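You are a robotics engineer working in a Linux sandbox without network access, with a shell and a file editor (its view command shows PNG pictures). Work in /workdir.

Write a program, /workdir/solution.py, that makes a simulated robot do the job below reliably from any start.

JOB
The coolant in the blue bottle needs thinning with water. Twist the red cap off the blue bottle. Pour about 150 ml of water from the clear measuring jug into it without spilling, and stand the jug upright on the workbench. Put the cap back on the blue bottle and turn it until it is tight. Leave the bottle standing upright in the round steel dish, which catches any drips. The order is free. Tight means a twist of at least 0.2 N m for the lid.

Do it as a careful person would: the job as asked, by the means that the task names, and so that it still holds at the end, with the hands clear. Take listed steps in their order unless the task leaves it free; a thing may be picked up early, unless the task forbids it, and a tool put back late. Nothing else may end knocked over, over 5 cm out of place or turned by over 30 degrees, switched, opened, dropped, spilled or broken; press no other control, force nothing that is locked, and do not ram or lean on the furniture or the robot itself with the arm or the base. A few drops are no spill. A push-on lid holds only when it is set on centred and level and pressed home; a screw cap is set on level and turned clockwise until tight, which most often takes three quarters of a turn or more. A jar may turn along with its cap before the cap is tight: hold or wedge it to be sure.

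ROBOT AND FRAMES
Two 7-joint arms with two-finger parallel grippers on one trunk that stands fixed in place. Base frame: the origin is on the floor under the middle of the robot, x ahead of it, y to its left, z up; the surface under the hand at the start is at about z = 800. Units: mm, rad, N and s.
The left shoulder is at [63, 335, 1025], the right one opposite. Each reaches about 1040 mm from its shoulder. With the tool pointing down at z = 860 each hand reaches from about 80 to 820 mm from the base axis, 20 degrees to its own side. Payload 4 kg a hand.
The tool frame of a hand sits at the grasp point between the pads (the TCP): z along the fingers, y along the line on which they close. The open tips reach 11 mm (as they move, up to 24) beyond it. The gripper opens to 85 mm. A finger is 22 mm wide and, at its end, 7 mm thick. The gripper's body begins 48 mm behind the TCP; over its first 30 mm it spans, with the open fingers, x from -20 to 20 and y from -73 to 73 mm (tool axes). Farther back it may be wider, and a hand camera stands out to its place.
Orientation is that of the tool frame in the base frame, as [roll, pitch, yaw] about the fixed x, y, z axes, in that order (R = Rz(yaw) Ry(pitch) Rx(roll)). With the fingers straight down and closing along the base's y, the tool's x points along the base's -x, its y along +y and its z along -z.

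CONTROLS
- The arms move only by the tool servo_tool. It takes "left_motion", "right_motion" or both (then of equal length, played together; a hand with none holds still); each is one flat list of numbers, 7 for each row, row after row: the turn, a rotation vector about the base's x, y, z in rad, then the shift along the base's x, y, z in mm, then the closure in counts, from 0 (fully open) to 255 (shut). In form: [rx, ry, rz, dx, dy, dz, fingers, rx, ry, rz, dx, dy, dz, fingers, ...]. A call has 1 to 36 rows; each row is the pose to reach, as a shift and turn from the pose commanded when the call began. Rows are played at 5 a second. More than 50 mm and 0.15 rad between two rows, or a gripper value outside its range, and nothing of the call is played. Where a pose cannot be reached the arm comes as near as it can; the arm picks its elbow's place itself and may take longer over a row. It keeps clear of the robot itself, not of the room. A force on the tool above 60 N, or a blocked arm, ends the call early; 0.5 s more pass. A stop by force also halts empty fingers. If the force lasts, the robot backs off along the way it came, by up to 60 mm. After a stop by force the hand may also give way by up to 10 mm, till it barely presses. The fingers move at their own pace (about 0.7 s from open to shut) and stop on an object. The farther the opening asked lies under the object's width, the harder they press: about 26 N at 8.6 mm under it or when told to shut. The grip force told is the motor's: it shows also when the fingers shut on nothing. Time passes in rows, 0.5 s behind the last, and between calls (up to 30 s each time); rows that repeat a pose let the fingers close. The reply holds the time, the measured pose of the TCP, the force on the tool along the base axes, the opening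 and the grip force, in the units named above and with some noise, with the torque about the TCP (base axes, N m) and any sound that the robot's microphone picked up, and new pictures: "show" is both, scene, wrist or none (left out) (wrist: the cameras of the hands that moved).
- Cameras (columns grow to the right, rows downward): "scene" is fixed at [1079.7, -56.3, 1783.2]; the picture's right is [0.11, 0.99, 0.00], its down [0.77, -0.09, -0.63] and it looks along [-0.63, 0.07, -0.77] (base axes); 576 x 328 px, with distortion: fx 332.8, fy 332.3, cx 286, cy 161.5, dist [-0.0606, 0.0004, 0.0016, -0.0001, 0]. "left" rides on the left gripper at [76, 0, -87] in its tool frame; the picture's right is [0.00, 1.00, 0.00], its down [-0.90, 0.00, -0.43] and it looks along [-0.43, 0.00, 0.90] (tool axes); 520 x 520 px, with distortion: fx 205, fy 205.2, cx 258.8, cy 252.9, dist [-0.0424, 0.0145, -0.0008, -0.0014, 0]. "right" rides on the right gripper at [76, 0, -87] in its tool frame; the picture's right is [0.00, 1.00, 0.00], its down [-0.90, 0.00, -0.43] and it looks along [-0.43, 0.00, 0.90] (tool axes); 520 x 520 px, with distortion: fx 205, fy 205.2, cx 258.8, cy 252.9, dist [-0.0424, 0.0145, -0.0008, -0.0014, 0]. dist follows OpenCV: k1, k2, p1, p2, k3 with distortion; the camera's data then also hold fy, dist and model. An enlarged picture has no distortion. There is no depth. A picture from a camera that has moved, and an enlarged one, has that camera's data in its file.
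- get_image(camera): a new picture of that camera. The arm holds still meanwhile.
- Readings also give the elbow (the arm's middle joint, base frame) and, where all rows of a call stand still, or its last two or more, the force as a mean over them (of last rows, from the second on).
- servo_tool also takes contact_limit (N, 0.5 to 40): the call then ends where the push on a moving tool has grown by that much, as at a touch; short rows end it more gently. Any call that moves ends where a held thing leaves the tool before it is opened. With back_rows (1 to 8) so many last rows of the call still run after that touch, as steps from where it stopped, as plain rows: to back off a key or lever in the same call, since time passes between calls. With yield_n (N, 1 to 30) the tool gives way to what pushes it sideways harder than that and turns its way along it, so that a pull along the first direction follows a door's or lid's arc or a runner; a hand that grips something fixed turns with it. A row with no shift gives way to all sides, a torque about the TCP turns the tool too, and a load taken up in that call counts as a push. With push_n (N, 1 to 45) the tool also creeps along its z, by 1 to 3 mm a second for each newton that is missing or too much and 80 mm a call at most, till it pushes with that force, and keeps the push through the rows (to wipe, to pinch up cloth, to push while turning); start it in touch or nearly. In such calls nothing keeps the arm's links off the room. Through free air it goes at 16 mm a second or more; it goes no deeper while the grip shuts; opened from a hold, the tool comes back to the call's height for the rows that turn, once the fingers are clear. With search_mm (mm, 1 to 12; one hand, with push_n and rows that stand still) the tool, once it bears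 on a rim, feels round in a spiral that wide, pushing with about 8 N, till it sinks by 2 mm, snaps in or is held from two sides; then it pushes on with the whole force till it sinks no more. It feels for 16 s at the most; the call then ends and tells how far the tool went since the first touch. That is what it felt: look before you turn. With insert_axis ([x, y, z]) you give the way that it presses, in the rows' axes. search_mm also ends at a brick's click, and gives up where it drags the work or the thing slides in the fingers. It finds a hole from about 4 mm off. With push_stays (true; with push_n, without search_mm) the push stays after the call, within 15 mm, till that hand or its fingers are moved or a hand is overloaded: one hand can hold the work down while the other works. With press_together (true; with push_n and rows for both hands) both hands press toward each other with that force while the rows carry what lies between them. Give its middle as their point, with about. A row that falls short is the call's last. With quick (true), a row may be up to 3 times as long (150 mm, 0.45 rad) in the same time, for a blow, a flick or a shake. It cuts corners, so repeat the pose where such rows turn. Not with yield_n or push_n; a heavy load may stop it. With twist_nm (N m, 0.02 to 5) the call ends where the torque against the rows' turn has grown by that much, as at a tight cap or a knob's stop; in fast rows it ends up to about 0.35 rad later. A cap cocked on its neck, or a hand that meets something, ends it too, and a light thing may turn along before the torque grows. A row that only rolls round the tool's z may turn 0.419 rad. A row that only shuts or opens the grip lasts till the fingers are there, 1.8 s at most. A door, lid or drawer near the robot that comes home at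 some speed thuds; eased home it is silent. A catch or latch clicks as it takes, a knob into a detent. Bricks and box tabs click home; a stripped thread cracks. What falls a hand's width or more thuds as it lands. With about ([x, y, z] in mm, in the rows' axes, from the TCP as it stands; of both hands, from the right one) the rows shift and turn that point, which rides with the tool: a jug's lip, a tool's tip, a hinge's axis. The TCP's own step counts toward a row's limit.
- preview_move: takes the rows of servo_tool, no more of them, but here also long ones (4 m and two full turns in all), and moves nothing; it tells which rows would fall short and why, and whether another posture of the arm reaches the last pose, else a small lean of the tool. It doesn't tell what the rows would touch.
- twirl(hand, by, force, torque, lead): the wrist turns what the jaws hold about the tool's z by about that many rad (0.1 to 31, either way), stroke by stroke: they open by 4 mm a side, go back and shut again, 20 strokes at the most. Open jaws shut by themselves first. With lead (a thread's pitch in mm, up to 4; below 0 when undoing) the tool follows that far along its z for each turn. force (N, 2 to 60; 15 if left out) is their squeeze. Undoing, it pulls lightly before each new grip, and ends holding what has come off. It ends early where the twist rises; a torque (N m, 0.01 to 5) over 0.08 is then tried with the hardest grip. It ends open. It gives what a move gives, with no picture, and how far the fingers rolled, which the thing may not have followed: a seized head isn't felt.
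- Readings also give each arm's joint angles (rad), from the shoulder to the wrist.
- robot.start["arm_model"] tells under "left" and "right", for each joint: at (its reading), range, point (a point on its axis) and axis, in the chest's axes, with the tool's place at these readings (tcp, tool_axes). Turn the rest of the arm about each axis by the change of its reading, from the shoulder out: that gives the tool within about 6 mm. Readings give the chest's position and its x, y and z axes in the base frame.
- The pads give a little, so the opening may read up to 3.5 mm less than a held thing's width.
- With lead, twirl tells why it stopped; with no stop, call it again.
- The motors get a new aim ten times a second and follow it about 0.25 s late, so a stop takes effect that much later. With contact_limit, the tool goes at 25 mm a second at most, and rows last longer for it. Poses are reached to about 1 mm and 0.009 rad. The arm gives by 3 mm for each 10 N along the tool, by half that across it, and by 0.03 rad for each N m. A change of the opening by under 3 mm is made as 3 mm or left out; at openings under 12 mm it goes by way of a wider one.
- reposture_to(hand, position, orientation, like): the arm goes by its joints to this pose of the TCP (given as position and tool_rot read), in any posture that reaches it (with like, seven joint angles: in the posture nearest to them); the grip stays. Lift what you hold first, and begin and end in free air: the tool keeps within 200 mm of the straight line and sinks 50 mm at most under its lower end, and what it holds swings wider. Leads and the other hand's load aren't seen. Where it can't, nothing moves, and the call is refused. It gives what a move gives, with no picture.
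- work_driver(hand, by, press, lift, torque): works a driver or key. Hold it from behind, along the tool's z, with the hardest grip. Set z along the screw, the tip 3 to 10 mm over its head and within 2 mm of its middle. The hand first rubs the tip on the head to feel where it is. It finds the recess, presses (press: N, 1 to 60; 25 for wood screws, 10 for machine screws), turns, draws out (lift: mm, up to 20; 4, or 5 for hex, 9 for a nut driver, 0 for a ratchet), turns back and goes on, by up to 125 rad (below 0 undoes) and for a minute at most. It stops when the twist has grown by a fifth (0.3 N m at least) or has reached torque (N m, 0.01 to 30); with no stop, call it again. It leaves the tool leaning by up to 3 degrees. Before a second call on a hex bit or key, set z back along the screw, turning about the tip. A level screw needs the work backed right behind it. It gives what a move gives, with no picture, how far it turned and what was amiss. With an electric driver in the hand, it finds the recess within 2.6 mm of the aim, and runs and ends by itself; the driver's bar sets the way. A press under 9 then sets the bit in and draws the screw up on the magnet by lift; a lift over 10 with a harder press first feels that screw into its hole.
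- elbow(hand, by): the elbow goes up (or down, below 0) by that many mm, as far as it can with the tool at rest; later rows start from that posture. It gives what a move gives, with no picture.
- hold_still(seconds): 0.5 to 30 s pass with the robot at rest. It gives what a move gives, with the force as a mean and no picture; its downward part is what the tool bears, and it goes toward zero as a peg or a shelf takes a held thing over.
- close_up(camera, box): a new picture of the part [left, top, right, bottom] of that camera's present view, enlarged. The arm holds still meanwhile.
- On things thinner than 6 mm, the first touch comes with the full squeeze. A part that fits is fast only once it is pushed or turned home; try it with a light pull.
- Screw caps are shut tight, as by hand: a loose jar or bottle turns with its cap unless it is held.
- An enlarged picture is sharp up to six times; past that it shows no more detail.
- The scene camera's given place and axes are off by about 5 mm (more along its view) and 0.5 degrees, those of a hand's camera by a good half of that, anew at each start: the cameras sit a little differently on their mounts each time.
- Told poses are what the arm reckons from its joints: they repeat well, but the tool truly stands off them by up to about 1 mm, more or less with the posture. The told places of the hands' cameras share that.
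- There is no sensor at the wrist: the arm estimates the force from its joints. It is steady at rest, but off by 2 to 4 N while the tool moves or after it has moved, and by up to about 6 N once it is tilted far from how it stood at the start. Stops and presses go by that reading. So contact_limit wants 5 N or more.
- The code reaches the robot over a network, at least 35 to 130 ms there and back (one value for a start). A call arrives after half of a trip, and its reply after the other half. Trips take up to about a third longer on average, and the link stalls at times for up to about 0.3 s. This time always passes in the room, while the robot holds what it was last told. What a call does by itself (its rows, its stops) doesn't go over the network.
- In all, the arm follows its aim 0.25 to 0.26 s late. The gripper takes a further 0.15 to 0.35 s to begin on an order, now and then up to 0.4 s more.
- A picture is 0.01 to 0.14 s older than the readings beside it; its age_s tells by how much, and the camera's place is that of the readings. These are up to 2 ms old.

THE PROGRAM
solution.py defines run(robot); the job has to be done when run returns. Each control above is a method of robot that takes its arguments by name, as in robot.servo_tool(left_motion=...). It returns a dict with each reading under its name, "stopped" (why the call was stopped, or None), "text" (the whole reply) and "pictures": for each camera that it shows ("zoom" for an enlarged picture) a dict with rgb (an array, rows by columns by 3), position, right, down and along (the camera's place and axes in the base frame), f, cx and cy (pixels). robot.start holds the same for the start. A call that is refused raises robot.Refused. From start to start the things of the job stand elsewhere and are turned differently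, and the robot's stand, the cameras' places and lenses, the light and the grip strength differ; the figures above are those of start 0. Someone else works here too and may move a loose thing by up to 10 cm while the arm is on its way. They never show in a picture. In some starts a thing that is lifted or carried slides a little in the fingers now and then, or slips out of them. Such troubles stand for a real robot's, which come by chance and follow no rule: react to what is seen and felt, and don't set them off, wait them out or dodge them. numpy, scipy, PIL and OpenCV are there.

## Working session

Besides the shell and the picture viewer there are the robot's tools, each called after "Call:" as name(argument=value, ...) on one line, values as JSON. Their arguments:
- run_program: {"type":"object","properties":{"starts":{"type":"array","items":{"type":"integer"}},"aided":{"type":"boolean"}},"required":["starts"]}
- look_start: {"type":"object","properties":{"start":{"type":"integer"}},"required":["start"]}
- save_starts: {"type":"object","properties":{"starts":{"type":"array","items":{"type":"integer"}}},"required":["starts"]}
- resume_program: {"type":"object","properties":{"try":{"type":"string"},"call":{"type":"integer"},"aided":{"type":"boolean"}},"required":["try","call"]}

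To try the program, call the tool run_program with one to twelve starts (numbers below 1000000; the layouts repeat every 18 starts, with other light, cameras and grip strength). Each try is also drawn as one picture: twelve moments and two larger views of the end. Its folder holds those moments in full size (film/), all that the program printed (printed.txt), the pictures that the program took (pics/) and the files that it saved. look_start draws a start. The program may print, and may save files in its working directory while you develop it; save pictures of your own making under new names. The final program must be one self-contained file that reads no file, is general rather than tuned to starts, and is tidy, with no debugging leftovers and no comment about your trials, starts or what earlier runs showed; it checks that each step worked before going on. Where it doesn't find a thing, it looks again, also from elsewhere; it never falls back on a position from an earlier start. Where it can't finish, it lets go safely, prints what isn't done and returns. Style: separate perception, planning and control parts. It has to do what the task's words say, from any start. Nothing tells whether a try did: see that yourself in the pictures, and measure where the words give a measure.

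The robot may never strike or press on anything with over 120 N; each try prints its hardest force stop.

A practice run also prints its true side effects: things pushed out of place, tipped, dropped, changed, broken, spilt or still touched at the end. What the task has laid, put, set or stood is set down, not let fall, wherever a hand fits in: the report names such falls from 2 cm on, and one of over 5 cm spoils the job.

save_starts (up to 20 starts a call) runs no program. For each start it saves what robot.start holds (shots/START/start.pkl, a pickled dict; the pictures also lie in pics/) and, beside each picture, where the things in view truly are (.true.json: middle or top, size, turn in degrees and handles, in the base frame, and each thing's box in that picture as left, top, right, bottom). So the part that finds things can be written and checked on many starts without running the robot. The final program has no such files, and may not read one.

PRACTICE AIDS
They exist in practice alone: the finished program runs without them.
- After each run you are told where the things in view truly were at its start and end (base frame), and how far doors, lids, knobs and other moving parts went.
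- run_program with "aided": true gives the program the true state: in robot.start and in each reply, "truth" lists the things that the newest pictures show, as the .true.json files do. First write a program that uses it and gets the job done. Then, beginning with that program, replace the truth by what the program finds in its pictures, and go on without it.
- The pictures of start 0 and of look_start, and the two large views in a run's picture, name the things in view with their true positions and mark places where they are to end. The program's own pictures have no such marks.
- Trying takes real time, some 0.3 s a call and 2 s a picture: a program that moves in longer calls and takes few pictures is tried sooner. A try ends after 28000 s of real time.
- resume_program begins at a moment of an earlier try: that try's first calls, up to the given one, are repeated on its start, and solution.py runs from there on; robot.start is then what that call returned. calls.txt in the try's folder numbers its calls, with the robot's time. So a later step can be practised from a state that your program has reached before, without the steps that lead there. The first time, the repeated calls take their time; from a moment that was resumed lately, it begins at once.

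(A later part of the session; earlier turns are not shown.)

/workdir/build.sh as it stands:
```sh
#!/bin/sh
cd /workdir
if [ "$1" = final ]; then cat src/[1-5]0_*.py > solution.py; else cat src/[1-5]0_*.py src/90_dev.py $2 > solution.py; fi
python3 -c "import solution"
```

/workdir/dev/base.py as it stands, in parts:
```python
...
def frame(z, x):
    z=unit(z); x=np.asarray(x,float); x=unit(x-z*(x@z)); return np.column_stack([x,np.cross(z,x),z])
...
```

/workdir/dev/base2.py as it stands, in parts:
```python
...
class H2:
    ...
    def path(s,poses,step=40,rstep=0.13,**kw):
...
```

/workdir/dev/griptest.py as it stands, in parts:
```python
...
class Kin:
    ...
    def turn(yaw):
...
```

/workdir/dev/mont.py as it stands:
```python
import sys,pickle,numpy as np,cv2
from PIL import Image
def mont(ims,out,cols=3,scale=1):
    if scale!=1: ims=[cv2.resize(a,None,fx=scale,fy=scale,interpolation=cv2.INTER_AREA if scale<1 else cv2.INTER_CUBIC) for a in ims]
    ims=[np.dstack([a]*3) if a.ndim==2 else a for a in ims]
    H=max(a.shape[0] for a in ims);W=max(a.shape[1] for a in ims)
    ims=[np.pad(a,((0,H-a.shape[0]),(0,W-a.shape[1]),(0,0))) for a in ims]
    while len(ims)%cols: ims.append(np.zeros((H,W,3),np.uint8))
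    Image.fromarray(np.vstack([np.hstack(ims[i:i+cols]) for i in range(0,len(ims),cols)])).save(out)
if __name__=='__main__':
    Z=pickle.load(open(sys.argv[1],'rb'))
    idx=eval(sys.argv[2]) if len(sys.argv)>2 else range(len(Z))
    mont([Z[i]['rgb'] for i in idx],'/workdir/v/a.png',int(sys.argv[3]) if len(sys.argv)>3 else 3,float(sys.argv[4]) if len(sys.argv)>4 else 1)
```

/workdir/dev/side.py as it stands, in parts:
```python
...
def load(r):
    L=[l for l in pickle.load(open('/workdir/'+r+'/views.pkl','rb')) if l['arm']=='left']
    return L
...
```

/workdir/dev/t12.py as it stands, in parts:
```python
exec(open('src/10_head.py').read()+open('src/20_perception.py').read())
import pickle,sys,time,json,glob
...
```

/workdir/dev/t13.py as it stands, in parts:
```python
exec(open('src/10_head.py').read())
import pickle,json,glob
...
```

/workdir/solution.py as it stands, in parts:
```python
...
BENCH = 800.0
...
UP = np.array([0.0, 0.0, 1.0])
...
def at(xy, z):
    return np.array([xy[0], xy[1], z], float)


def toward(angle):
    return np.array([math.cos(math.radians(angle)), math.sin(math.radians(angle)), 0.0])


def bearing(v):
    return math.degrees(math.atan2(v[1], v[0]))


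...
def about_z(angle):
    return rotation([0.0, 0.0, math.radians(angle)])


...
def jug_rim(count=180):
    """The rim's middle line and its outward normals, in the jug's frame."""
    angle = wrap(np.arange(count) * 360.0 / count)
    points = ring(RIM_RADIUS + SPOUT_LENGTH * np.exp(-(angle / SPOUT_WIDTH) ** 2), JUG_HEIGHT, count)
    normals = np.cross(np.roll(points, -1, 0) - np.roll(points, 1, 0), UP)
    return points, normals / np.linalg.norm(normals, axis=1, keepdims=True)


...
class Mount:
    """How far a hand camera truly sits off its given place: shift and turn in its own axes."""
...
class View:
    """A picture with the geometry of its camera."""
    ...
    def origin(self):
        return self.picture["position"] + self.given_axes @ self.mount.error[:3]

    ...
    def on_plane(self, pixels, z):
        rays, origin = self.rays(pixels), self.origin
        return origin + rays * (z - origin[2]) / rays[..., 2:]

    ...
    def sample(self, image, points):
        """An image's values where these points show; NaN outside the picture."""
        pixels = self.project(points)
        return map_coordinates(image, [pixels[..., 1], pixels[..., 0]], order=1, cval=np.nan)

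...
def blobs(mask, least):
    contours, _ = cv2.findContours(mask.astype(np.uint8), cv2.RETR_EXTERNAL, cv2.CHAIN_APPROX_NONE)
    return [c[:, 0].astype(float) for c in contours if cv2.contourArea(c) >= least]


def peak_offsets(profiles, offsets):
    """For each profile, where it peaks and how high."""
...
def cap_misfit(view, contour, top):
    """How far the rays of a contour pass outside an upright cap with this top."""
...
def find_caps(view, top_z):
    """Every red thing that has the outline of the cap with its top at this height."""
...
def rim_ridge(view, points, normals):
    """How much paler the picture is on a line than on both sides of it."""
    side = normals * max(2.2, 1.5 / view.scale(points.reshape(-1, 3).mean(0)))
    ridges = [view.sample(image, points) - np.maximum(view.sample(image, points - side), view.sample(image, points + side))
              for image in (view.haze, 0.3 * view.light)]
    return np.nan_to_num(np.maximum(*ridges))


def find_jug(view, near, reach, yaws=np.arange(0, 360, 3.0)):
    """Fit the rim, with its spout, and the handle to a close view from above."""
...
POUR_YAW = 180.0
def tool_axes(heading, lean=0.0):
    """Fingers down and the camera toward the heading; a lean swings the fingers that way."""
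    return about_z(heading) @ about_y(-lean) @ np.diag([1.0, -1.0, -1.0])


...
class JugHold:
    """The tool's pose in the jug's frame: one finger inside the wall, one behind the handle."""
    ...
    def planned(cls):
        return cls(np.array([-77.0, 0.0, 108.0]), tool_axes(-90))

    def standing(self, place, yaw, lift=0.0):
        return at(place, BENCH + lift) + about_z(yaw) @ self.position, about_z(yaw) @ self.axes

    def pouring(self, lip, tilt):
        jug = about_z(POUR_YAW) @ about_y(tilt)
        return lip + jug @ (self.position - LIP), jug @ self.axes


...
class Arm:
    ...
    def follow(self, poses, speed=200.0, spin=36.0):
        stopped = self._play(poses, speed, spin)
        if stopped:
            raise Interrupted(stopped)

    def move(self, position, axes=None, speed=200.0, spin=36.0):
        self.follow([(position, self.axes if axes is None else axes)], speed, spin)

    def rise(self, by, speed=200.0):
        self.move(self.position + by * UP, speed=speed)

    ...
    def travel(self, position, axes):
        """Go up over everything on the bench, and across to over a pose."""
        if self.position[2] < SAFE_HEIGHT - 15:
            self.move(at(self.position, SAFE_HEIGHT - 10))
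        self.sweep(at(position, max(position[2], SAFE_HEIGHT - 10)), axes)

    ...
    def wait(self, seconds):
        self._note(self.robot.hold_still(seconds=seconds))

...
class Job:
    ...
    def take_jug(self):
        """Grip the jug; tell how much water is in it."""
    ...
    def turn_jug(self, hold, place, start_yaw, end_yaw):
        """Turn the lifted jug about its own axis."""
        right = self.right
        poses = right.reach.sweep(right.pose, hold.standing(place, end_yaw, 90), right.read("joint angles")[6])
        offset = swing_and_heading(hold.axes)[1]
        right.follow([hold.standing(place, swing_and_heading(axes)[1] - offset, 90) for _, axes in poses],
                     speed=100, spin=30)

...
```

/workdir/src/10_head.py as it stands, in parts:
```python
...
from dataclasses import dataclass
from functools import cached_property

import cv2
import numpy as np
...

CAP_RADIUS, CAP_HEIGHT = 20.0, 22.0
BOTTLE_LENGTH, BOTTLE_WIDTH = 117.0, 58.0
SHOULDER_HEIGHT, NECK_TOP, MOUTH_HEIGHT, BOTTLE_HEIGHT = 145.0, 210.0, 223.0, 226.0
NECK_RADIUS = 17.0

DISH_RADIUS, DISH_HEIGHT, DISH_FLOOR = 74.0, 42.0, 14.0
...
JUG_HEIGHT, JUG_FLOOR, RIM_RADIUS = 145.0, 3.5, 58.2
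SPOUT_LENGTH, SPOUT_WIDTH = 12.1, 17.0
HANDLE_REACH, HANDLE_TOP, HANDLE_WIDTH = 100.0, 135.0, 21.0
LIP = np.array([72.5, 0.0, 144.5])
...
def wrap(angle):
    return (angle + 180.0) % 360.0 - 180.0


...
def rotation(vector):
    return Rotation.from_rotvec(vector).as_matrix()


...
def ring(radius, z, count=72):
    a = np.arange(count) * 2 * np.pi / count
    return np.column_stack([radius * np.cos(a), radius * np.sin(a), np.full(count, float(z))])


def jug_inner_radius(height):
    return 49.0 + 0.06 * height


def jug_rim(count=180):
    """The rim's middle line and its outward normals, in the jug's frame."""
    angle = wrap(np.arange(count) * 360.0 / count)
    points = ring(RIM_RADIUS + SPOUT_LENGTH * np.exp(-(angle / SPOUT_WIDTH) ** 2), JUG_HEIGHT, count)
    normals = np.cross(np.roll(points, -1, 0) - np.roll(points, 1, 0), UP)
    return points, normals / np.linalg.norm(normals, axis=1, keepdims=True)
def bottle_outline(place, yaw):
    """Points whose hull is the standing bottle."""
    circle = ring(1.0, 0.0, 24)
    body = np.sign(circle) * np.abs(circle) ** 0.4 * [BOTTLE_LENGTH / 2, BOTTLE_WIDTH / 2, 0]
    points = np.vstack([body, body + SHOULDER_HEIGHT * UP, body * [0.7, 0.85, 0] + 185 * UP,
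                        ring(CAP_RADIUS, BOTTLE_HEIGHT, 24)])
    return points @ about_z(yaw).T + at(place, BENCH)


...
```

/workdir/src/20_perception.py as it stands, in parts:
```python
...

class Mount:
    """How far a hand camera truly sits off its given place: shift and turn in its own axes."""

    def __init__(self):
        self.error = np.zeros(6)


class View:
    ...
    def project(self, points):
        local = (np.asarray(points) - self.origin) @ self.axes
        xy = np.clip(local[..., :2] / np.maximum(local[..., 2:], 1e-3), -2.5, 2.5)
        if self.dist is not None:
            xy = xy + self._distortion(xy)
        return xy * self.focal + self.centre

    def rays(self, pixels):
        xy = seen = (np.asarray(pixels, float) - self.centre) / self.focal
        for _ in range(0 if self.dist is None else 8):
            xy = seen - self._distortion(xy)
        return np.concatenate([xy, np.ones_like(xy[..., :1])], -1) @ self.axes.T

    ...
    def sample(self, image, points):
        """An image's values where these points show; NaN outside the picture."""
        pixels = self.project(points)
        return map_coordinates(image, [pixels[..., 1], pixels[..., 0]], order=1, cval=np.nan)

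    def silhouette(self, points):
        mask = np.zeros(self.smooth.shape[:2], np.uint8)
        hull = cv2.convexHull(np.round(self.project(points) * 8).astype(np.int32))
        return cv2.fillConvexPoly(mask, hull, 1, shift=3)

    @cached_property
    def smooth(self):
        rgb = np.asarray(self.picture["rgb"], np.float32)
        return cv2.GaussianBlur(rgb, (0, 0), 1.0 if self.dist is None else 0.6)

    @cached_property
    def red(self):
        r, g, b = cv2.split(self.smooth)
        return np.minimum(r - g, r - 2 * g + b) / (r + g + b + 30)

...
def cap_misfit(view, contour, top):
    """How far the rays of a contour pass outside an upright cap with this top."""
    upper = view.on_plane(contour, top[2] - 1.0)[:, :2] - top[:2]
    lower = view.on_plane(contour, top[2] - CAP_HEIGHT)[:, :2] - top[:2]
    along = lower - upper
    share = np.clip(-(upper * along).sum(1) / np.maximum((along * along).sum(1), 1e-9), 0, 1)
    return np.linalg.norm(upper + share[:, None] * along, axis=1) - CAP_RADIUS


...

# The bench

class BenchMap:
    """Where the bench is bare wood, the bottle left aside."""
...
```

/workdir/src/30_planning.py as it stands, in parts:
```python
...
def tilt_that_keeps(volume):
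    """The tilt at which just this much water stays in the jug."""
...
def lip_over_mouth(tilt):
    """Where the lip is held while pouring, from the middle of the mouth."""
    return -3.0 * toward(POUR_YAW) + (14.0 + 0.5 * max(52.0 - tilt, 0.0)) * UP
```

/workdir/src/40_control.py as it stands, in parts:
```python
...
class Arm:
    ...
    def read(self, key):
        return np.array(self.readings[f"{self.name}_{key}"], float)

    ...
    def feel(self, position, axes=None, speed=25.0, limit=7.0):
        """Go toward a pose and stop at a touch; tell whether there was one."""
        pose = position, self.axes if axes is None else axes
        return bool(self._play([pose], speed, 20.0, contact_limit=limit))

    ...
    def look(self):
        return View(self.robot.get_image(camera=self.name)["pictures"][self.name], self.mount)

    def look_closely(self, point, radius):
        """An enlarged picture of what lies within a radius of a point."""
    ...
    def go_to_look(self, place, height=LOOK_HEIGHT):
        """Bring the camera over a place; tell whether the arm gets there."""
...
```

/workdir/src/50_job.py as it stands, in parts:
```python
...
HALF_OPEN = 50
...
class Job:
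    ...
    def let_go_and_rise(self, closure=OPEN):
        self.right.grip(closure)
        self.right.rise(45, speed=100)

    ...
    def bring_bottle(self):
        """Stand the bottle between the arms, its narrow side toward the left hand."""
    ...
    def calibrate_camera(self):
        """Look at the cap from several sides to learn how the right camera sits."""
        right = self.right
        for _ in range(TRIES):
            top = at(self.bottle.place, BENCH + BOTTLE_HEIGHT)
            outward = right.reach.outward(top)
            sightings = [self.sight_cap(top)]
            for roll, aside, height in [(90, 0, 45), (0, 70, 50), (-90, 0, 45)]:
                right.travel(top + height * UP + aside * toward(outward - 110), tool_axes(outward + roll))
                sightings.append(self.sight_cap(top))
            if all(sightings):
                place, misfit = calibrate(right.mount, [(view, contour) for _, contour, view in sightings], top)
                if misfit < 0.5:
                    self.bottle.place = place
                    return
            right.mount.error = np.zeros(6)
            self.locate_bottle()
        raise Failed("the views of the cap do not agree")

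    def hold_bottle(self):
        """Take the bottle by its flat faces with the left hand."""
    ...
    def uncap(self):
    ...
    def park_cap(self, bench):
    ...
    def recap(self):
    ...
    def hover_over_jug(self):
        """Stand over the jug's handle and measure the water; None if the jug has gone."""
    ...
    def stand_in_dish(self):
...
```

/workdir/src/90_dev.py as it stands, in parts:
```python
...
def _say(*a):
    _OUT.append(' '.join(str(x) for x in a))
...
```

```bash
cd /workdir && cat > dev/exp10.py <<'EOF'

def _exp(robot):
    job = Job(robot); R = job.right
    job.left.travel(job.left.reach.shoulder + [340, 0, 180], tool_axes(0))
    h = JugHold.planned()
    v0 = job.take_jug(); p, y = job.jug.place, job.jug.yaw
    R.rise(15, speed=30); R.move(*h.standing(p, y, 90), speed=80)
    q = np.array([590., -250.])
    R.move(*h.standing(q, y, 90), speed=80)
    job.turn_jug(h, q, y, POUR_YAW)
    lip = at(q, BENCH + 260) + 72 * toward(POUR_YAW)
    R.follow([h.pouring(lip, t) for t in np.linspace(0, 100, 20)], speed=80, spin=12)
    R.wait(20)
    print('v0 %.1f' % v0)
_run = _exp
EOF
./build.sh dev dev/exp10.py; cat > dev/t20.py <<'EOF'
import sys; sys.path.insert(0,'/workdir'); sys.path.insert(0,'/workdir/dev')
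from solution import *
from mont import mont
import pickle
L=[l for l in pickle.load(open('runs/017_start19/views.pkl','rb')) if 'calibrate_camera' in l['tag'] and 'sight' in l['tag']][:4]
ims=[]
for l in L:
    v=View(l['pic'],Mount()); top=at(l['truth']['coolant bottle']['centre'],1026); caps=find_caps(v,1026)
    im=np.array(l['pic']['rgb']).copy()
    for t,c in caps:
        print(t,np.median(np.abs(cap_misfit(v,c,t))))
        for p in c: cv2.circle(im,tuple(np.int32(p)),1,(0,255,0),-1)
    print(len(caps)); ims.append(im)
mont(ims,'v/a.png',4,0.6)
EOF
python3 dev/t20.py
```

```text
[ 497.80479718   72.71053466 1026.        ] 1.421890775608535
1
[ 496.13921284   74.5079976  1026.        ] 1.6415151917518287
1
0
0
```

Call:
run_program(starts=[24,43,22,26,20,31], aided=true)

```text
start 24: the program ran to its end; ended at 78 s after 18 calls; force stops 0; side effects: water jug tipped; spilled 330 ml or g; water jug is still touched; something was spilt; picture: runs/018_start24/film.png
truly, at the start (base frame, mm): coolant bottle middle [494.0, -90.0, 911.0], turned 3.0 degrees; measuring jug middle [482.0, -302.0, 872.0], turned 60.0 degrees; workbench top [833.0, 326.0, 800.0], turned -90.0 degrees; steel parts dish middle [775.0, -120.0, 821.0], turned -90.0 degrees; lid middle [494.0, -90.0, 1015.0], turned 3.0 degrees
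truly, at the end (base frame, mm): coolant bottle middle [494.0, -90.0, 911.0], turned 3.0 degrees; measuring jug middle [583.0, -252.0, 1158.0], turned -166.0 degrees; workbench top [833.0, 326.0, 800.0], turned -90.0 degrees; steel parts dish middle [775.0, -120.0, 821.0], turned -90.0 degrees; lid middle [494.0, -90.0, 1015.0], turned 3.0 degrees; pliers middle [723.0, -312.0, 808.0], turned -82.0 degrees
truly, parts that move: new pump inlet nut turns from 0 (shut) to 360 (open) degrees: -0 at the start, -0 to -0 on the way, -0 at the end
v0 359.3

start 43: the program ran to its end; ended at 79 s after 19 calls; force stops 0; side effects: water jug tipped; spilled 339 ml or g; water jug is still touched; something was spilt; picture: runs/018_start43/film.png
truly, at the start (base frame, mm): coolant bottle middle [387.0, -112.0, 911.0], turned -40.0 degrees; measuring jug middle [416.0, -331.0, 872.0], turned -173.0 degrees; workbench top [732.0, 327.0, 800.0], turned -90.0 degrees; steel parts dish middle [675.0, -120.0, 821.0], turned -90.0 degrees; lid middle [387.0, -112.0, 1015.0], turned -40.0 degrees
truly, at the end (base frame, mm): coolant bottle middle [387.0, -112.0, 911.0], turned -40.0 degrees; measuring jug middle [608.0, -250.0, 1160.0], turned 151.0 degrees; workbench top [732.0, 327.0, 800.0], turned -90.0 degrees; steel parts dish middle [675.0, -120.0, 821.0], turned -90.0 degrees; lid middle [387.0, -112.0, 1015.0], turned -40.0 degrees; pliers middle [623.0, -312.0, 808.0], turned -82.0 degrees
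truly, parts that move: new pump inlet nut turns from 0 (shut) to 360 (open) degrees: -0 at the start, -0 to -0 on the way, -0 at the end
v0 344.6

start 22: the program ran to its end; ended at 81 s after 19 calls; force stops 0; side effects: water jug tipped; spilled 301 ml or g; water jug is still touched; something was spilt; picture: runs/018_start22/film.png
truly, at the start (base frame, mm): coolant bottle middle [543.0, -156.0, 911.0], turned 24.0 degrees; measuring jug middle [567.0, -311.0, 872.0], turned -180.0 degrees; workbench top [833.0, 276.0, 800.0], turned -90.0 degrees; steel parts dish middle [807.0, -175.0, 821.0], turned -170.0 degrees; lid middle [543.0, -156.0, 1015.0], turned 24.0 degrees
truly, at the end (base frame, mm): coolant bottle middle [543.0, -156.0, 911.0], turned 24.0 degrees; measuring jug middle [579.0, -249.0, 1159.0], turned 172.0 degrees; workbench top [833.0, 276.0, 800.0], turned -90.0 degrees; steel parts dish middle [807.0, -175.0, 821.0], turned -170.0 degrees; lid middle [543.0, -156.0, 1015.0], turned 24.0 degrees
truly, parts that move: new pump inlet nut turns from 0 (shut) to 360 (open) degrees: -0 at the start, -0 to -0 on the way, -0 at the end
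v0 303.6

start 26: the program ran to its end; ended at 74 s after 18 calls; force stops 0; side effects: water jug tipped; spilled 368 ml or g; water jug is still touched; something was spilt; picture: runs/018_start26/film.png
truly, at the start (base frame, mm): coolant bottle middle [480.0, -99.0, 911.0], turned -136.0 degrees; measuring jug middle [503.0, -381.0, 872.0], turned 2.0 degrees; workbench top [832.0, 277.0, 800.0], turned -90.0 degrees; steel parts dish middle [709.0, -171.0, 821.0], turned 0.0 degrees; lid middle [480.0, -99.0, 1015.0], turned -137.0 degrees
truly, at the end (base frame, mm): coolant bottle middle [480.0, -99.0, 911.0], turned -136.0 degrees; measuring jug middle [577.0, -250.0, 1158.0], turned -174.0 degrees; workbench top [832.0, 277.0, 800.0], turned -90.0 degrees; steel parts dish middle [709.0, -171.0, 821.0], turned 0.0 degrees; lid middle [480.0, -99.0, 1015.0], turned -137.0 degrees
truly, parts that move: new pump inlet nut turns from 0 (shut) to 360 (open) degrees: -0 at the start, -0 to -0 on the way, -0 at the end
v0 386.8

start 20: the program ran to its end; ended at 77 s after 20 calls; force stops 0; side effects: water jug tipped; spilled 284 ml or g; water jug is still touched; something was spilt; picture: runs/018_start20/film.png
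truly, at the start (base frame, mm): coolant bottle middle [417.0, -64.0, 911.0], turned -115.0 degrees; measuring jug middle [482.0, -258.0, 872.0], turned 97.0 degrees; workbench top [783.0, 276.0, 800.0], turned -90.0 degrees; steel parts dish middle [739.0, -172.0, 821.0], turned -85.0 degrees; lid middle [417.0, -64.0, 1015.0], turned -115.0 degrees
truly, at the end (base frame, mm): coolant bottle middle [417.0, -64.0, 911.0], turned -115.0 degrees; measuring jug middle [581.0, -250.0, 1156.0], turned -178.0 degrees; workbench top [783.0, 276.0, 800.0], turned -90.0 degrees; steel parts dish middle [739.0, -172.0, 821.0], turned -85.0 degrees; lid middle [417.0, -64.0, 1015.0], turned -115.0 degrees; pliers middle [672.0, -362.0, 808.0], turned -82.0 degrees
truly, parts that move: new pump inlet nut turns from 0 (shut) to 360 (open) degrees: -0 at the start, -0 to -0 on the way, -0 at the end
v0 306.8

start 31: the program ran to its end; ended at 33 s after 13 calls; force stops 0; side effects: none; picture: runs/018_start31/film.png
truly, at the start (base frame, mm): coolant bottle middle [579.0, 118.0, 911.0], turned 176.0 degrees; measuring jug middle [522.0, -243.0, 872.0], turned 27.0 degrees; workbench top [833.0, 276.0, 800.0], turned -90.0 degrees; steel parts dish middle [803.0, -174.0, 821.0], turned -172.0 degrees; lid middle [579.0, 118.0, 1015.0], turned 176.0 degrees
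truly, at the end (base frame, mm): coolant bottle middle [579.0, 118.0, 911.0], turned 176.0 degrees; measuring jug middle [520.0, -240.0, 872.0], turned 21.0 degrees; workbench top [833.0, 276.0, 800.0], turned -90.0 degrees; steel parts dish middle [803.0, -174.0, 821.0], turned -172.0 degrees; pliers middle [722.0, -362.0, 808.0], turned -82.0 degrees; lid middle [579.0, 118.0, 1015.0], turned 176.0 degrees; extension bar middle [702.0, 50.0, 807.0], turned 2.0 degrees; new pump inlet nut middle [811.0, 43.0, 937.0], turned to -0.0 degrees (shut 0.0, open 360.0); new pump middle [900.0, 50.0, 876.0], turned 110.0 degrees
truly, parts that move: new pump inlet nut turns from 0 (shut) to 360 (open) degrees: -0 at the start, -0 to -0 on the way, -0 at the end
es)], speed, spin)
    ~~~~~~~~~~~^^^^^^^^^^^^^^^^^^^^^^^^^^^^^^^^^^^^^^^^^^^^^^^^^^^^^^^^^^^^^^^^
  File "solution.py", line 774, in follow
    raise Interrupted(stopped)
<run_path>.Interrupted: stopped in row 5 (right hand): the held thing left the tool; the commanded pose is now the measured one
```

View /workdir/v/a.png

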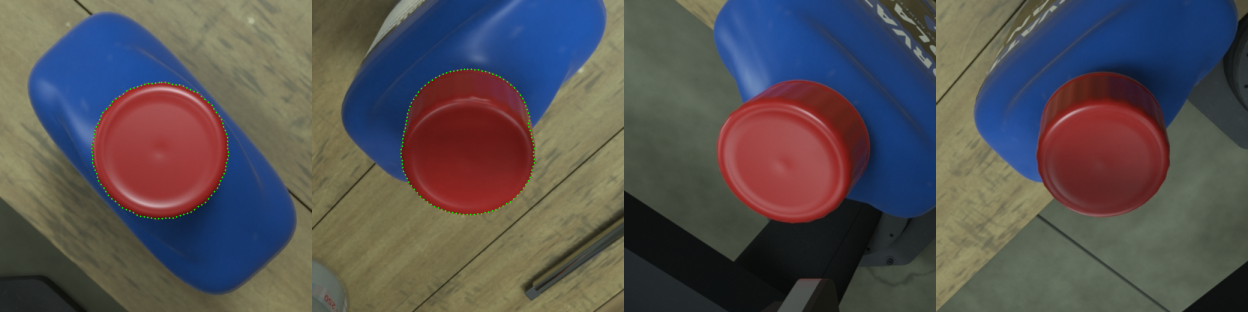

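```bash
cd /workdir && cat > dev/t21.py <<'EOF'
import sys; sys.path.insert(0,'/workdir'); sys.path.insert(0,'/workdir/dev')
import solution as S
from solution import *
import pickle,glob
TRUE={24:330,43:339,22:301,26:368,20:284}
def fit_r(view,jug):
    rim,normals=jug_rim(); offsets=np.arange(-4,4.1,.25); turn=about_z(jug.yaw)
    outward=(normals@turn.T); line=rim@turn.T
    shift,height=peak_offsets(rim_ridge(view,(line+at(jug.place,BENCH))[:,None]+offsets[:,None]*outward[:,None],outward[:,None]),offsets)
    lever=np.cross(line,outward)[:,2]*math.pi/180
    terms=np.column_stack([outward[:,:2],lever,np.ones(len(rim))]); w=np.clip(height/.03,0,1)
    return least_squares(lambda x:w*(terms@x-shift),np.zeros(4),loss='cauchy',f_scale=.3).x[3]
def level(view,foot):
    away = bearing(foot - view.origin)
    outward = np.array([toward(away + a) for a in np.arange(-55, 56, 2.0)])
    heights = np.arange(6, 110, 0.25)
    wall = outward[:, None] * (48.2+.064*heights)[:, None] + heights[:, None] * UP
    grey = view.sample(view.haze, wall + foot)
    drop = np.clip(np.nan_to_num(grey[:, :-16] - grey[:, 16:]), -0.2, 0.3)
    return peak_offsets(drop.mean(0)[None], heights[8:-8])[0][0]
def vol(l):
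    h=np.linspace(3.5,l,50); return np.mean(np.pi*(48.2+.064*h)**2)*(l-3.5)/1000
for s in TRUE:
  for r in sorted(glob.glob(f'runs/01[45678]_start{s}')):
    L=pickle.load(open(r+'/views.pkl','rb'))
    l=[l for l in L if 'hover' in l['tag']][0]
    for cal in ([0,1] if np.any(l['mount']) else [0]):
        m=Mount(); m.error=l['mount']*cal; v=View(l['pic'],m); J=l['truth']['measuring jug']; yaw=J['yaw']+180; c=np.array(J['centre'][:2])+14*toward(yaw)[:2]
        f=find_jug(v,c,25,[yaw]); e=fit_r(v,f)
        top=v.origin+(at(f.place,BENCH+145)-v.origin)*58.2/(58.2+e)
        print(r[5:],cal,'camz %.0f'%v.origin[2],'e %.2f dz %.1f'%(e,top[2]-945),'plain %.0f'%(vol(level(v,at(f.place,BENCH)))-TRUE[s]),'scaled %.0f'%(vol(level(v,top-145*UP))-TRUE[s]),(top[:2]-c).round(1),(f.place-c).round(1))
EOF
python3 dev/t21.py; python3 - <<'EOF'
import pickle,sys
sys.path.insert(0,'/workdir')
from solution import *
for s in (19,24,43):
  L=[l for l in pickle.load(open(f'/workdir/runs/017_start{s}/views.pkl','rb')) if 'calibrate_camera' in l['tag'] and 'sight' in l['tag']][:4]
  for l in L:
    v=View(l['pic'],Mount()); top=at(l['truth']['coolant bottle']['centre'],1026)
    c=max(blobs(v.red>0.1,25),key=len)
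    f=least_squares(lambda x:cap_misfit(v,c,x),top,loss='soft_l1'); print(s,(f.x-top).round(1),np.abs(f.fun).mean().round(2),l['truth']['lid']['size'],(v.origin-top).round())
EOF
grep -h calibrate_camera runs/017*/log.txt | cut -c1-200
```

```text
015_start24 0 camz 1097 e -0.06 dz -0.1 plain 26 scaled 26 [-2.5 -3.4] [-2.5 -3.3]
016_start24 0 camz 1084 e -0.14 dz -0.3 plain 27 scaled 27 [-2.4 -3.4] [-2.4 -3.2]
017_start24 0 camz 1100 e 0.05 dz 0.1 plain 27 scaled 27 [-2.6 -3.5] [-2.6 -3.6]
017_start24 1 camz 1105 e 1.45 dz 3.9 plain 14 scaled 15 [-2.4  1.3] [-1.8 -1.4]
018_start24 0 camz 1099 e -0.08 dz -0.2 plain 27 scaled 27 [-2.4 -3.7] [-2.4 -3.6]
015_start43 0 camz 1098 e -1.32 dz -3.6 plain 6 scaled 5 [ 2.9 -0.5] [ 1.4 -2.4]
016_start43 0 camz 1083 e -1.48 dz -3.6 plain 9 scaled 7 [ 2.6 -0.2] [ 0.9 -2.3]
017_start43 0 camz 1100 e -1.35 dz -3.7 plain 7 scaled 5 [ 2.1 -0.4] [ 0.5 -2.4]
017_start43 1 camz 1108 e 1.34 dz 3.7 plain -5 scaled -4 [ 0.3 -2.8] [ 1.9 -0.9]
018_start43 0 camz 1099 e -1.53 dz -4.2 plain 4 scaled 4 [ 2.2 -0.4] [ 0.4 -2.6]
016_start22 0 camz 1084 e -1.68 dz -4.1 plain 6 scaled 4 [ 1.4 -1.1] [-0.8 -3.2]
017_start22 0 camz 1098 e -1.52 dz -4.1 plain 2 scaled 1 [ 1.1 -1.2] [-0.8 -3.1]
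017_start22 1 camz 1107 e 1.34 dz 3.7 plain -10 scaled -8 [ 0.2 -1.6] [1.9 0.1]
018_start22 0 camz 1099 e -1.45 dz -3.9 plain 3 scaled 1 [ 1.4 -1.3] [-0.4 -3.2]
016_start26 0 camz 1084 e 0.75 dz 1.8 plain 15 scaled 16 [-3.   0.7] [-4.  -0.3]
017_start26 0 camz 1099 e 0.70 dz 1.8 plain 16 scaled 17 [-3.1  0.9] [-4. -0.]
017_start26 1 camz 1101 e 1.37 dz 3.6 plain 8 scaled 9 [-0.3  2. ] [-2.1  0.2]
018_start26 0 camz 1100 e 0.72 dz 1.9 plain 16 scaled 16 [-3.1  1. ] [-4. -0.]
014_start20 0 camz 1098 e -0.16 dz -0.4 plain 22 scaled 22 [ 2.6 -1.3] [ 2.3 -1.1]
014_start20 1 camz 1102 e 0.72 dz 1.9 plain 10 scaled 11 [-0.7  0.3] [ 0.4 -0.5]
015_start20 0 camz 1098 e -0.07 dz -0.2 plain 23 scaled 22 [ 2.8 -0.8] [ 2.7 -0.7]
018_start20 0 camz 1098 e -0.07 dz -0.2 plain 22 scaled 22 [ 2.6 -0.8] [ 2.5 -0.7]
19 [  2.5  -1.5 -17.7] 0.09 [40.0, 40.0, 22.0] [  2.  -4. 204.]
19 [  3.   -1.9 -12.8] 0.19 [40.0, 40.0, 22.0] [-49.  56. 131.]
19 [ -2.   -3.4 -12.3] 0.15 [40.0, 40.0, 22.0] [ 84. -14. 135.]
19 [ -3.8  -0.9 -13.3] 0.16 [40.0, 40.0, 22.0] [ 52. -58. 132.]
24 [ -3.4   3.4 -11.4] 0.09 [40.0, 40.0, 22.0] [ -5.  -3. 203.]
24 [-2.2 -5.2 -6.9] 0.18 [40.0, 40.0, 22.0] [-52.  63. 131.]
24 [-6.1  3.  -5.3] 0.15 [40.0, 40.0, 22.0] [ 78. -14. 135.]
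24 [ 0.7  4.8 -6.9] 0.17 [40.0, 40.0, 22.0] [ 44. -54. 132.]
43 [  0.2   1.6 -15.2] 0.09 [40.0, 40.0, 22.0] [  2.  -1. 204.]
43 [ 0.7 -4.2 -9.5] 0.21 [40.0, 40.0, 22.0] [-50.  60. 130.]
43 [-3.9  0.5 -9.6] 0.21 [40.0, 40.0, 22.0] [ 81. -15. 137.]
43 [ -0.2   2.9 -10.4] 0.29 [40.0, 40.0, 22.0] [ 49. -57. 130.]
    job.calibrate_camera(); job.hold_bottle(); job.uncap(); job.park_cap(bench)
  File "solution.py", line 1015, in calibrate_camera
[34 t58] calibrate_camera None err [-0.3 -0.2] 0.5 ([500.0, 16.0, 911.0], 85.0, 0) mount [ 0.41  4.4  -7.83  0.37  0.21  0.07]
[34 t62] calibrate_camera None err [-0.9  0.1] 0.0 ([494.0, 23.0, 911.0], 85.0, 0) mount [ 4.13  2.12 -5.12  0.52  0.11  0.51]
[34 t60] calibrate_camera None err [ 0.5 -1.2] 0.5 ([485.0, 18.0, 911.0], -96.0, 0) mount [ 2.8   1.42 -2.54  0.35  0.06  0.32]
[34 t58] calibrate_camera None err [ 0.3 -0.6] 0.0 ([477.0, 20.0, 911.0], -95.0, 0) mount [ 1.69  2.8  -8.25  0.35  0.16  0.37]
```

```bash
cd /workdir && cat > dev/t22.py <<'EOF'
import sys; sys.path.insert(0,'/workdir'); sys.path.insert(0,'/workdir/dev')
import solution as S
from solution import *
import pickle,glob
D=[]
for r in sorted(glob.glob('runs/01[47]_*')):
    L=[l for l in pickle.load(open(r+'/views.pkl','rb')) if 'calibrate_camera' in l['tag'] and 'sight' in l['tag']][:4]
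    m=Mount(); vs=[View(l['pic'],m) for l in L]
    D.append((r,m,[(v,max(blobs(v.red>0.1,25),key=len)[::6]) for v in vs],np.array(L[0]['truth']['coolant bottle']['centre'][:2])))
spread=np.array([1.7,1.7,2.5,.004,.004,.004])
def mis(view,contour,top,R,R2,H):
    upper = view.on_plane(contour, top[2])[:, :2] - top[:2]
    lower = view.on_plane(contour, top[2] - H)[:, :2] - top[:2]
    along = lower - upper
    share = np.clip(-(upper * along).sum(1) / np.maximum((along * along).sum(1), 1e-9), 0, 1)
    return np.linalg.norm(upper + share[:, None] * along, axis=1) - (R+(R2-R)*share)
def res(q):
    out=[]
    for j,(r,m,ss,c) in enumerate(D):
        u=q[4+8*j:12+8*j]; m.error=u[:6]*spread
        out+=[mis(v,ct,at(c+u[6:],q[0]),*q[1:4]) for v,ct in ss]+[u[:6]*.5,u[6:]*.2]
    return np.concatenate(out)
f=least_squares(res,np.r_[1025,19,19,21,np.zeros(8*len(D))]); print(f.x[:4].round(2),np.abs(f.fun).mean())
for j,(r,m,ss,c) in enumerate(D):
    u=f.x[4+8*j:12+8*j]; print(r,(u[:6]*spread*[1,1,1,57.3,57.3,57.3]).round(2),u[6:].round(1))
EOF
python3 dev/t22.py
```

```text
[1023.87   19.09   19.65   20.74] 0.14266756863878183
runs/014_start20 [ 0.96 -3.26 -0.4  -0.41  0.28  0.04] [ 0.1 -0.2]
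runs/014_start31 [ 1.22 -1.9   5.34  0.11  0.38  0.25] [-1.3  0. ]
runs/017_start19 [-2.65  4.3  -6.48  0.58  0.19  0.6 ] [-0.3 -1.5]
runs/017_start22 [ 0.78  1.43 -3.76 -0.4   0.03  0.  ] [-0.2 -0.4]
runs/017_start24 [ 4.1  -0.88 -0.96 -0.27  0.02  0.39] [-0.8 -0.1]
runs/017_start26 [ 3.1  -1.29  1.67 -0.38 -0.12  0.25] [ 0.5 -1.4]
runs/017_start43 [ 2.21  0.2  -4.12 -0.31 -0.08  0.3 ] [ 0.4 -0.8]
```

```bash
cd /workdir && cat runs/018_start31/log.txt | cut -c1-330 | grep -v "^ *File\|^ *\^\|^    "; tail -5 runs/018_start31/calls.txt | cut -c1-200;  cat runs/015_start31/log.txt | cut -c1-250 | grep -v "^ *File\|^ *\^\|^    "
```

```text
[5 t19] locate_jug None err [-4.3  2.2] 0.5 s1.00 ([522.0, -243.0, 872.0], 27.0, 0)
[8 t25] hover_over_jug 337.7 err [-4.3  2.2] 0.5 s1.00 ([522.0, -243.0, 872.0], 27.0, 0)
[11 t30] take_jug 337.7  q [ 0.2   0.63 -0.04  1.42  0.03  1.09  1.81] 50.4 30.9
  [13 t33] servo_tool _servo<_play<follow<move | stopped in row 5 (right hand): the held thing left the tool; the commanded pose is now the measured one [] R [572.5, -211.4, 984.9] 10.7
Traceback (most recent call last):
<run_path>.Interrupted: stopped in row 5 (right hand): the held thing left the tool; the commanded pose is now the measured one

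cpu 0.6
9 25.6 s servo_tool
10 28.6 s servo_tool
11 30.4 s servo_tool
12 31.7 s servo_tool
13 33.0 s servo_tool
[5 t19] locate_jug None err [-4.2  2.1] 0.4 s1.00 ([522.0, -243.0, 872.0], 27.0, 0)
[8 t24] hover_over_jug 337.8 err [-4.8 -4.7] 0.6 s0.78 ([522.0, -243.0, 872.0], 27.0, 0)
122.0 shut t30 tilt 0.1 true 0 [-1.1 -0.8 -0.4] 49.1 30.7
122.0 lift15 t32 tilt 0.3 true 2 [-2.1 -0.  -2.5] 48.7 30.9
122.0 wait t40 tilt 0.4 true 2 [-1.7 -0.1 -2.1] 48.7 30.4
122.0 lift60 t42 tilt 0.2 true 2 [-2.4  0.9 -2. ] 48.7 30.8
122.0 move t44 tilt 0.1 true 2 [-1.5  0.6 -2.8] 48.7 30.4
122.0 move t47 tilt 0.2 true 2 [-1.5  0.7 -2.5] 48.7 30.6
122.0 move t50 tilt 0.0 true 2 [-2.6  0.7 -2.4] 48.7 30.0
122.0 tilt t54 tilt 30.0 true 31 [-1.9  1.  -2.9] 48.7 30.2
122.0 wait t60 tilt 30.0 true 31 [-1.7  0.8 -2.6] 48.7 30.8
122.0 back t64 tilt 0.7 true 3 [-1.7  0.9 -2.6] 48.7 30.7
  [32 t67] servo_tool _servo<_play<feel<_exp | stopped in row 12 (right hand): the force on the tool changed by as much as was asked; the commanded pose now  [] R [573.4, -219.2, 926.3] 48.7
[37 t75] locate_jug None err [-3.8  2.6] 0.4 s1.00 ([521.0, -248.0, 872.0], 30.0, 0)
[40 t81] hover_over_jug 337.7 err [-4.  -4.4] 0.7 s0.83 ([521.0, -248.0, 872.0], 30.0, 0)
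108.0 shut t87 tilt 0.5 true 0 [-1.9 -1.6 -1. ] 50.0 31.4
108.0 lift15 t88 tilt 0.4 true 1 [-2.1 -0.4 -0.6] 49.6 29.6
108.0 wait t97 tilt 0.3 true 1 [-1.4  0.6 -0.9] 49.6 30.2
108.0 lift60 t98 tilt 0.2 true 1 [-1.7 -0.5 -1.2] 49.6 30.0
108.0 move t101 tilt 0.3 true 1 [-1.5  0.2 -0.5] 49.6 29.8
108.0 move t104 tilt 0.3 true 0 [-1.3  0.2 -0.3] 49.6 30.1
108.0 move t106 tilt 0.4 true 1 [-2.  -0.3 -1.7] 49.6 29.2
108.0 tilt t110 tilt 30.0 true 30 [-1.8 -0.2 -1. ] 50.0 29.5
108.0 wait t116 tilt 30.2 true 30 [-1.4 -0.5 -1.1] 50.0 28.9
108.0 back t120 tilt 0.1 true 1 [-1.7  0.3 -1. ] 49.6 29.2
  [64 t124] servo_tool _servo<_play<feel<_exp | stopped in row 13 (right hand): the force on the tool changed by as much as was asked; the commanded pose now  [] R [571.9, -219.9, 908.9] 50.0
cpu 1.8
```

```bash
cd /workdir && python3 - <<'EOF'
p='src/10_head.py'; s=open(p).read()
s=s.replace('''CAP_RADIUS, CAP_HEIGHT = 20.0, 22.0
BOTTLE_LENGTH, BOTTLE_WIDTH = 117.0, 58.0
SHOULDER_HEIGHT, NECK_TOP, MOUTH_HEIGHT, BOTTLE_HEIGHT = 145.0, 210.0, 223.0, 226.0
NECK_RADIUS = 17.0
''','''CAP_HEIGHT = 22.0
CAP_SKIRT = (19.1, -2.1), (19.65, -22.8)  # radius and height under the top, at its upper and lower end
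BOTTLE_LENGTH, BOTTLE_WIDTH = 117.0, 58.0
SHOULDER_HEIGHT, MOUTH_HEIGHT, BOTTLE_HEIGHT = 145.0, 223.0, 226.0
''')
s=s.replace('''SPOUT_LENGTH, SPOUT_WIDTH = 12.1, 17.0''','''SPOUT_LENGTH, SPOUT_WIDTH, SPOUT_DEPTH = 12.1, 17.0, 27.0''')
s=s.replace('''    return 49.0 + 0.06 * height


def jug_rim(count=180):
    """The rim's middle line and its outward normals, in the jug's frame."""
    angle = wrap(np.arange(count) * 360.0 / count)
    points = ring(RIM_RADIUS + SPOUT_LENGTH * np.exp(-(angle / SPOUT_WIDTH) ** 2), JUG_HEIGHT, count)
''','''    return 48.2 + 0.064 * height


def spout_bulge(count):
    return SPOUT_LENGTH * np.exp(-(wrap(np.arange(count) * 360.0 / count) / SPOUT_WIDTH) ** 2)


def jug_shell():
    """The jug's outside without the handle, as a stack of rings."""
    rings = [ring(46.5, 0.0, 120), ring(49.1, 1.0, 120)]
    for z in np.linspace(2.9, JUG_HEIGHT + 0.4, 58):
        flare = 1.06 * max(1 - (JUG_HEIGHT - z) / SPOUT_DEPTH, 0)
        rings.append(ring(50.4 + 0.066 * z + flare * spout_bulge(120), z, 120))
    return np.array(rings)


def cap_shell():
    """The cap's outside, as a stack of rings under the middle of its top."""
    return np.array([ring(radius, z, 120) for radius, z in [(17.5, -0.5), *np.linspace(*CAP_SKIRT, 20)]])


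def jug_rim(count=180):
    """The rim's middle line and its outward normals, in the jug's frame."""
    points = ring(RIM_RADIUS + spout_bulge(count), JUG_HEIGHT, count)
''')
s=s.replace("ring(CAP_RADIUS, BOTTLE_HEIGHT, 24)])","cap_shell()[1] + BOTTLE_HEIGHT * UP])")
open(p,'w').write(s)

p='src/20_perception.py'; s=open(p).read()
s=s.replace('''    upper = view.on_plane(contour, top[2] - 1.0)[:, :2] - top[:2]
    lower = view.on_plane(contour, top[2] - CAP_HEIGHT)[:, :2] - top[:2]
''','''    radii, heights = zip(*CAP_SKIRT)
    upper, lower = (view.on_plane(contour, top[2] + z)[:, :2] - top[:2] for z in heights)
''')
s=s.replace("axis=1) - CAP_RADIUS","axis=1) - np.interp(share, (0, 1), radii)")
s=s.replace('''        pixels = self.project(points)
        return map_coordinates(image, [pixels[..., 1], pixels[..., 0]], order=1, cval=np.nan)
''','''        return read_pixels(image, self.project(points))
''')
s=s.replace('''class Mount:''','''def read_pixels(image, pixels):
    return map_coordinates(image, [pixels[..., 1], pixels[..., 0]], order=1, cval=np.nan)


class Mount:''')
s=s.replace('''    @cached_property
    def smooth(self):''','''    def change_since(self, before):
        """How much brighter each pixel is than in an earlier picture from the same place."""
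        height, width = self.smooth.shape[:2]
        pixels = np.stack(np.meshgrid(np.arange(width), np.arange(height)), -1)
        where = np.float32(before.project(before.origin + 1000 * self.rays(pixels)))
        old = cv2.remap(before.smooth, where, None, cv2.INTER_LINEAR, borderMode=cv2.BORDER_REPLICATE)
        exposure = np.median((self.smooth + 5) / (old + 5))
        return cv2.GaussianBlur(np.log((self.smooth + 40) / (exposure * old + 40)).mean(2), (0, 0), 1.0)

    @cached_property
    def smooth(self):''')
s=s.replace('''# The bench

''','''# Things seen from the side

def outline(view, shell):
    """Which points of a stack of rings lie on its outline, and the way outward there in the picture."""
    mask = np.max([view.silhouette(np.vstack(pair)) for pair in zip(shell, shell[1:])], axis=0)
    pixels = view.project(np.vstack(shell))
    depth = read_pixels(distance_transform_edt(mask), pixels)
    near_edge = np.argsort(depth)[:np.sum(depth < 1.5)]
    chosen = near_edge[np.unique(pixels[near_edge] // 5, axis=0, return_index=True)[1]]
    slopes = np.gradient(cv2.GaussianBlur(np.float32(mask), (0, 0), 3))
    outward = -np.column_stack([read_pixels(slope, pixels[chosen]) for slope in slopes[::-1]])
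    return chosen, outward / np.maximum(np.linalg.norm(outward, axis=1, keepdims=True), 1e-9)


def align(view, presence, shell, origin, axes, reach):
    """Fit a shell that is seen about along its y to an image of where it shows.

    It is sought within a reach along its x and z and round its y. Returns its shift and turn in
    its own axes, and the share of its outline that was found.
    """
    spread = np.array([reach[0], 3.0, reach[1], 0.005, math.radians(reach[2]), 0.005])
    scale = view.scale(origin)
    offsets = np.arange(-5, 5.1, 0.25) * scale

    def placed(points, motion):
        return (points @ rotation(motion[3:]).T + motion[:3]) @ axes.T + origin

    def contrast(motion):
        pixels = view.project(placed(points, motion))
        band = np.arange(1, 8)[:, None, None] * scale * outward
        return np.nan_to_num(read_pixels(presence, pixels - band) - read_pixels(presence, pixels + band)).mean()

    def misfit(motion):
        return ((view.project(placed(points, motion)) - edge) * outward).sum(1) / scale

    def residuals(x):
        error = 2 * misfit(x * spread)
        return np.r_[np.clip(2 * height, 0, 1) * np.sign(error) * np.sqrt(np.log1p(error ** 2)), 2 * x]

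    motion = np.zeros(6)
    for first in (True, False, False, False):
        chosen, outward = outline(view, placed(shell, motion))
        points = np.vstack(shell)[chosen]
        if len(points) < 20:
            return motion, 0.0
        if first:
            ranges = [np.arange(-limit, limit + 1, 2.0) for limit in reach]
            motion = max((np.array([x, 0, z, 0, math.radians(turn), 0]) for x, z, turn in product(*ranges)), key=contrast)
            continue
        pixels = view.project(placed(points, motion))
        sums = np.cumsum(read_pixels(presence, pixels[:, None] + offsets[:, None] * outward[:, None]), 1)
        steps = (2 * sums[:, 6:-6] - sums[:, :-12] - sums[:, 12:]) / 6
        shift, height = peak_offsets(steps, offsets[6:-6] + scale / 8)
        edge = pixels + shift[:, None] * outward
        motion = least_squares(residuals, motion / spread).x * spread
    return motion, np.mean((np.abs(misfit(motion)) < 1) & (height > 0.15))


def find_cap_from_side(view, top):
    """The place of the cap's top and its lean across the view; None if it is not about there."""
    axes = about_z(bearing(top - view.origin) - 90)
    motion, share = align(view, np.clip(view.red / 0.2, 0, 1), cap_shell(), top, axes, (10, 10, 12))
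    return (top + axes @ motion[:3], math.degrees(motion[4])) if share > 0.3 else None


def find_held_jug(view, change, grip, axes, pivot):
    """How the jug has shifted and pitched about its grip; None if it is not seen."""
    motion, share = align(view, np.tanh(np.abs(change) / 0.05), jug_shell() - pivot, grip, axes, (8, 22, 6))
    return motion if share > 0.55 else None


# The bench

''')
open(p,'w').write(s)
p='src/10_head.py'; s=open(p).read()
s=s.replace("from functools import cached_property\n","from functools import cached_property\nfrom itertools import product\n")
open(p,'w').write(s)
p='src/50_job.py'; s=open(p).read()
s=s.replace("for roll, aside, height in [(90, 0, 45), (0, 70, 50), (-90, 0, 45)]:","for roll, aside, height in [(90, 0, 45), (0, 70, 50), (-90, 0, 45), (-45, 0, 240)]:")
open(p,'w').write(s)
EOF
cat > dev/exp11.py <<'EOF'

def _exp(robot):
    job = Job(robot); R, L = job.right, job.left
    job.bring_bottle(); bench = BenchMap([R.look()], job.bottle)
    job.calibrate_camera(); job.hold_bottle()
    top = at(job.bottle.place, BENCH + BOTTLE_HEIGHT)
    L.look_closely(top + 5 * UP, 40)
    job.uncap(); job.park_cap(bench)
    R.go_to_look(job.bottle.place)
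    mouth = at(job.bottle.place, BENCH + MOUTH_HEIGHT)
    behind, aside = -toward(POUR_YAW), toward(POUR_YAW + 90)
    st = [mouth + 40 * behind + 200 * aside + 14 * UP, mouth + 40 * behind + 24 * UP, mouth + 8 * behind + 24 * UP]
    frames = [(st[0] + 80 * behind, 125), (mouth + 55 * behind - 25 * UP, 85)]
    for f in frames: L.look_closely(*f)
    h = JugHold.planned()
    def tell(tag):
        J = _T['measuring jug']; Jx = R.axes @ h.axes.T; c = R.position + Jx @ (np.array([-14, 0, 72.5]) - h.position)
        _say(f'{tag} t{robot.t:.0f} tilt %.1f true' % np.degrees(np.arccos(min(Jx[2, 2], 1))), J['tilt'], ((J['centre'] - c) @ Jx).round(1), R.read('opening'), R.read('gripper_force'))
    v0 = job.take_jug(); p, y = job.jug.place, job.jug.yaw
    onset, end = tilt_that_keeps(v0), tilt_that_keeps(v0 - 150) + 3
    ready = onset - 5
    lay_by = st[0] + LIP[0] * behind
    R.rise(60, speed=30); R.move(*h.standing(p, y, 90), speed=80); R.move(*h.standing(lay_by, y, 90), speed=80)
    job.turn_jug(h, lay_by, y, POUR_YAW)
    R.move(*h.standing(lay_by, POUR_YAW, 155), speed=60)
    for w in (0, 1, 2):
        if w: R.wait(w)
        L.look_closely(*frames[0]); tell('upright')
    R.follow([h.pouring(st[0] + (61.5 * (1 - t / ready)) * UP, t) for t in np.linspace(0, ready, 12)], speed=80, spin=12)
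    R.wait(3); L.look_closely(*frames[0]); tell('far')
    if R.read('opening') < 49.3: _say('slid'); return
    R.follow([h.pouring(q, ready) for q in (st[1] + 60 * aside, st[1], st[2])], speed=50); L.look_closely(*frames[1]); tell('near')
    def over(t): return h.pouring(mouth + lip_over_mouth(t) + 2 * toward(POUR_YAW), t)
    R.follow([over(t) for t in (ready + 2, onset)], speed=15, spin=3)
    R.follow([over(t) for t in np.linspace(onset, end, 5)], speed=15, spin=1.8)
    R.wait(6)
    L.look_closely(*frames[1]); tell('end')
    R.follow([over(t) for t in np.linspace(end, end - 10, 4)], speed=40, spin=10); R.wait(1)
    R.follow([h.pouring(lip, ready) for lip in (st[2], st[1], st[1] + 60 * aside, st[0])], speed=60, spin=10)
    R.follow([h.pouring(st[0] + (61.5 * (1 - t / ready)) * UP, t) for t in np.linspace(ready, 0, 12)], speed=80, spin=15)
    for w in (0, 1, 2):
        if w: R.wait(w)
        L.look_closely(*frames[0]); tell('upright')
    R.move(*h.standing(lay_by, POUR_YAW, 90), speed=60)
    job.turn_jug(h, lay_by, POUR_YAW, y)
    R.move(*h.standing(p, y, 90), speed=80); R.move(*h.standing(p, y, 35)); R.feel(*h.standing(p, y, -8), speed=20, limit=6.)
    job.let_go_and_rise(HALF_OPEN)
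    v1 = job.hover_over_jug()
    print('v0 %.1f v1 %.1f poured %.1f onset %.1f end %.1f' % (v0, v1, v0 - v1, onset, end))
    job.recap(); job.stand_in_dish()
_run = _exp
EOF
./build.sh dev dev/exp11.py
```

```text
(no output)
```

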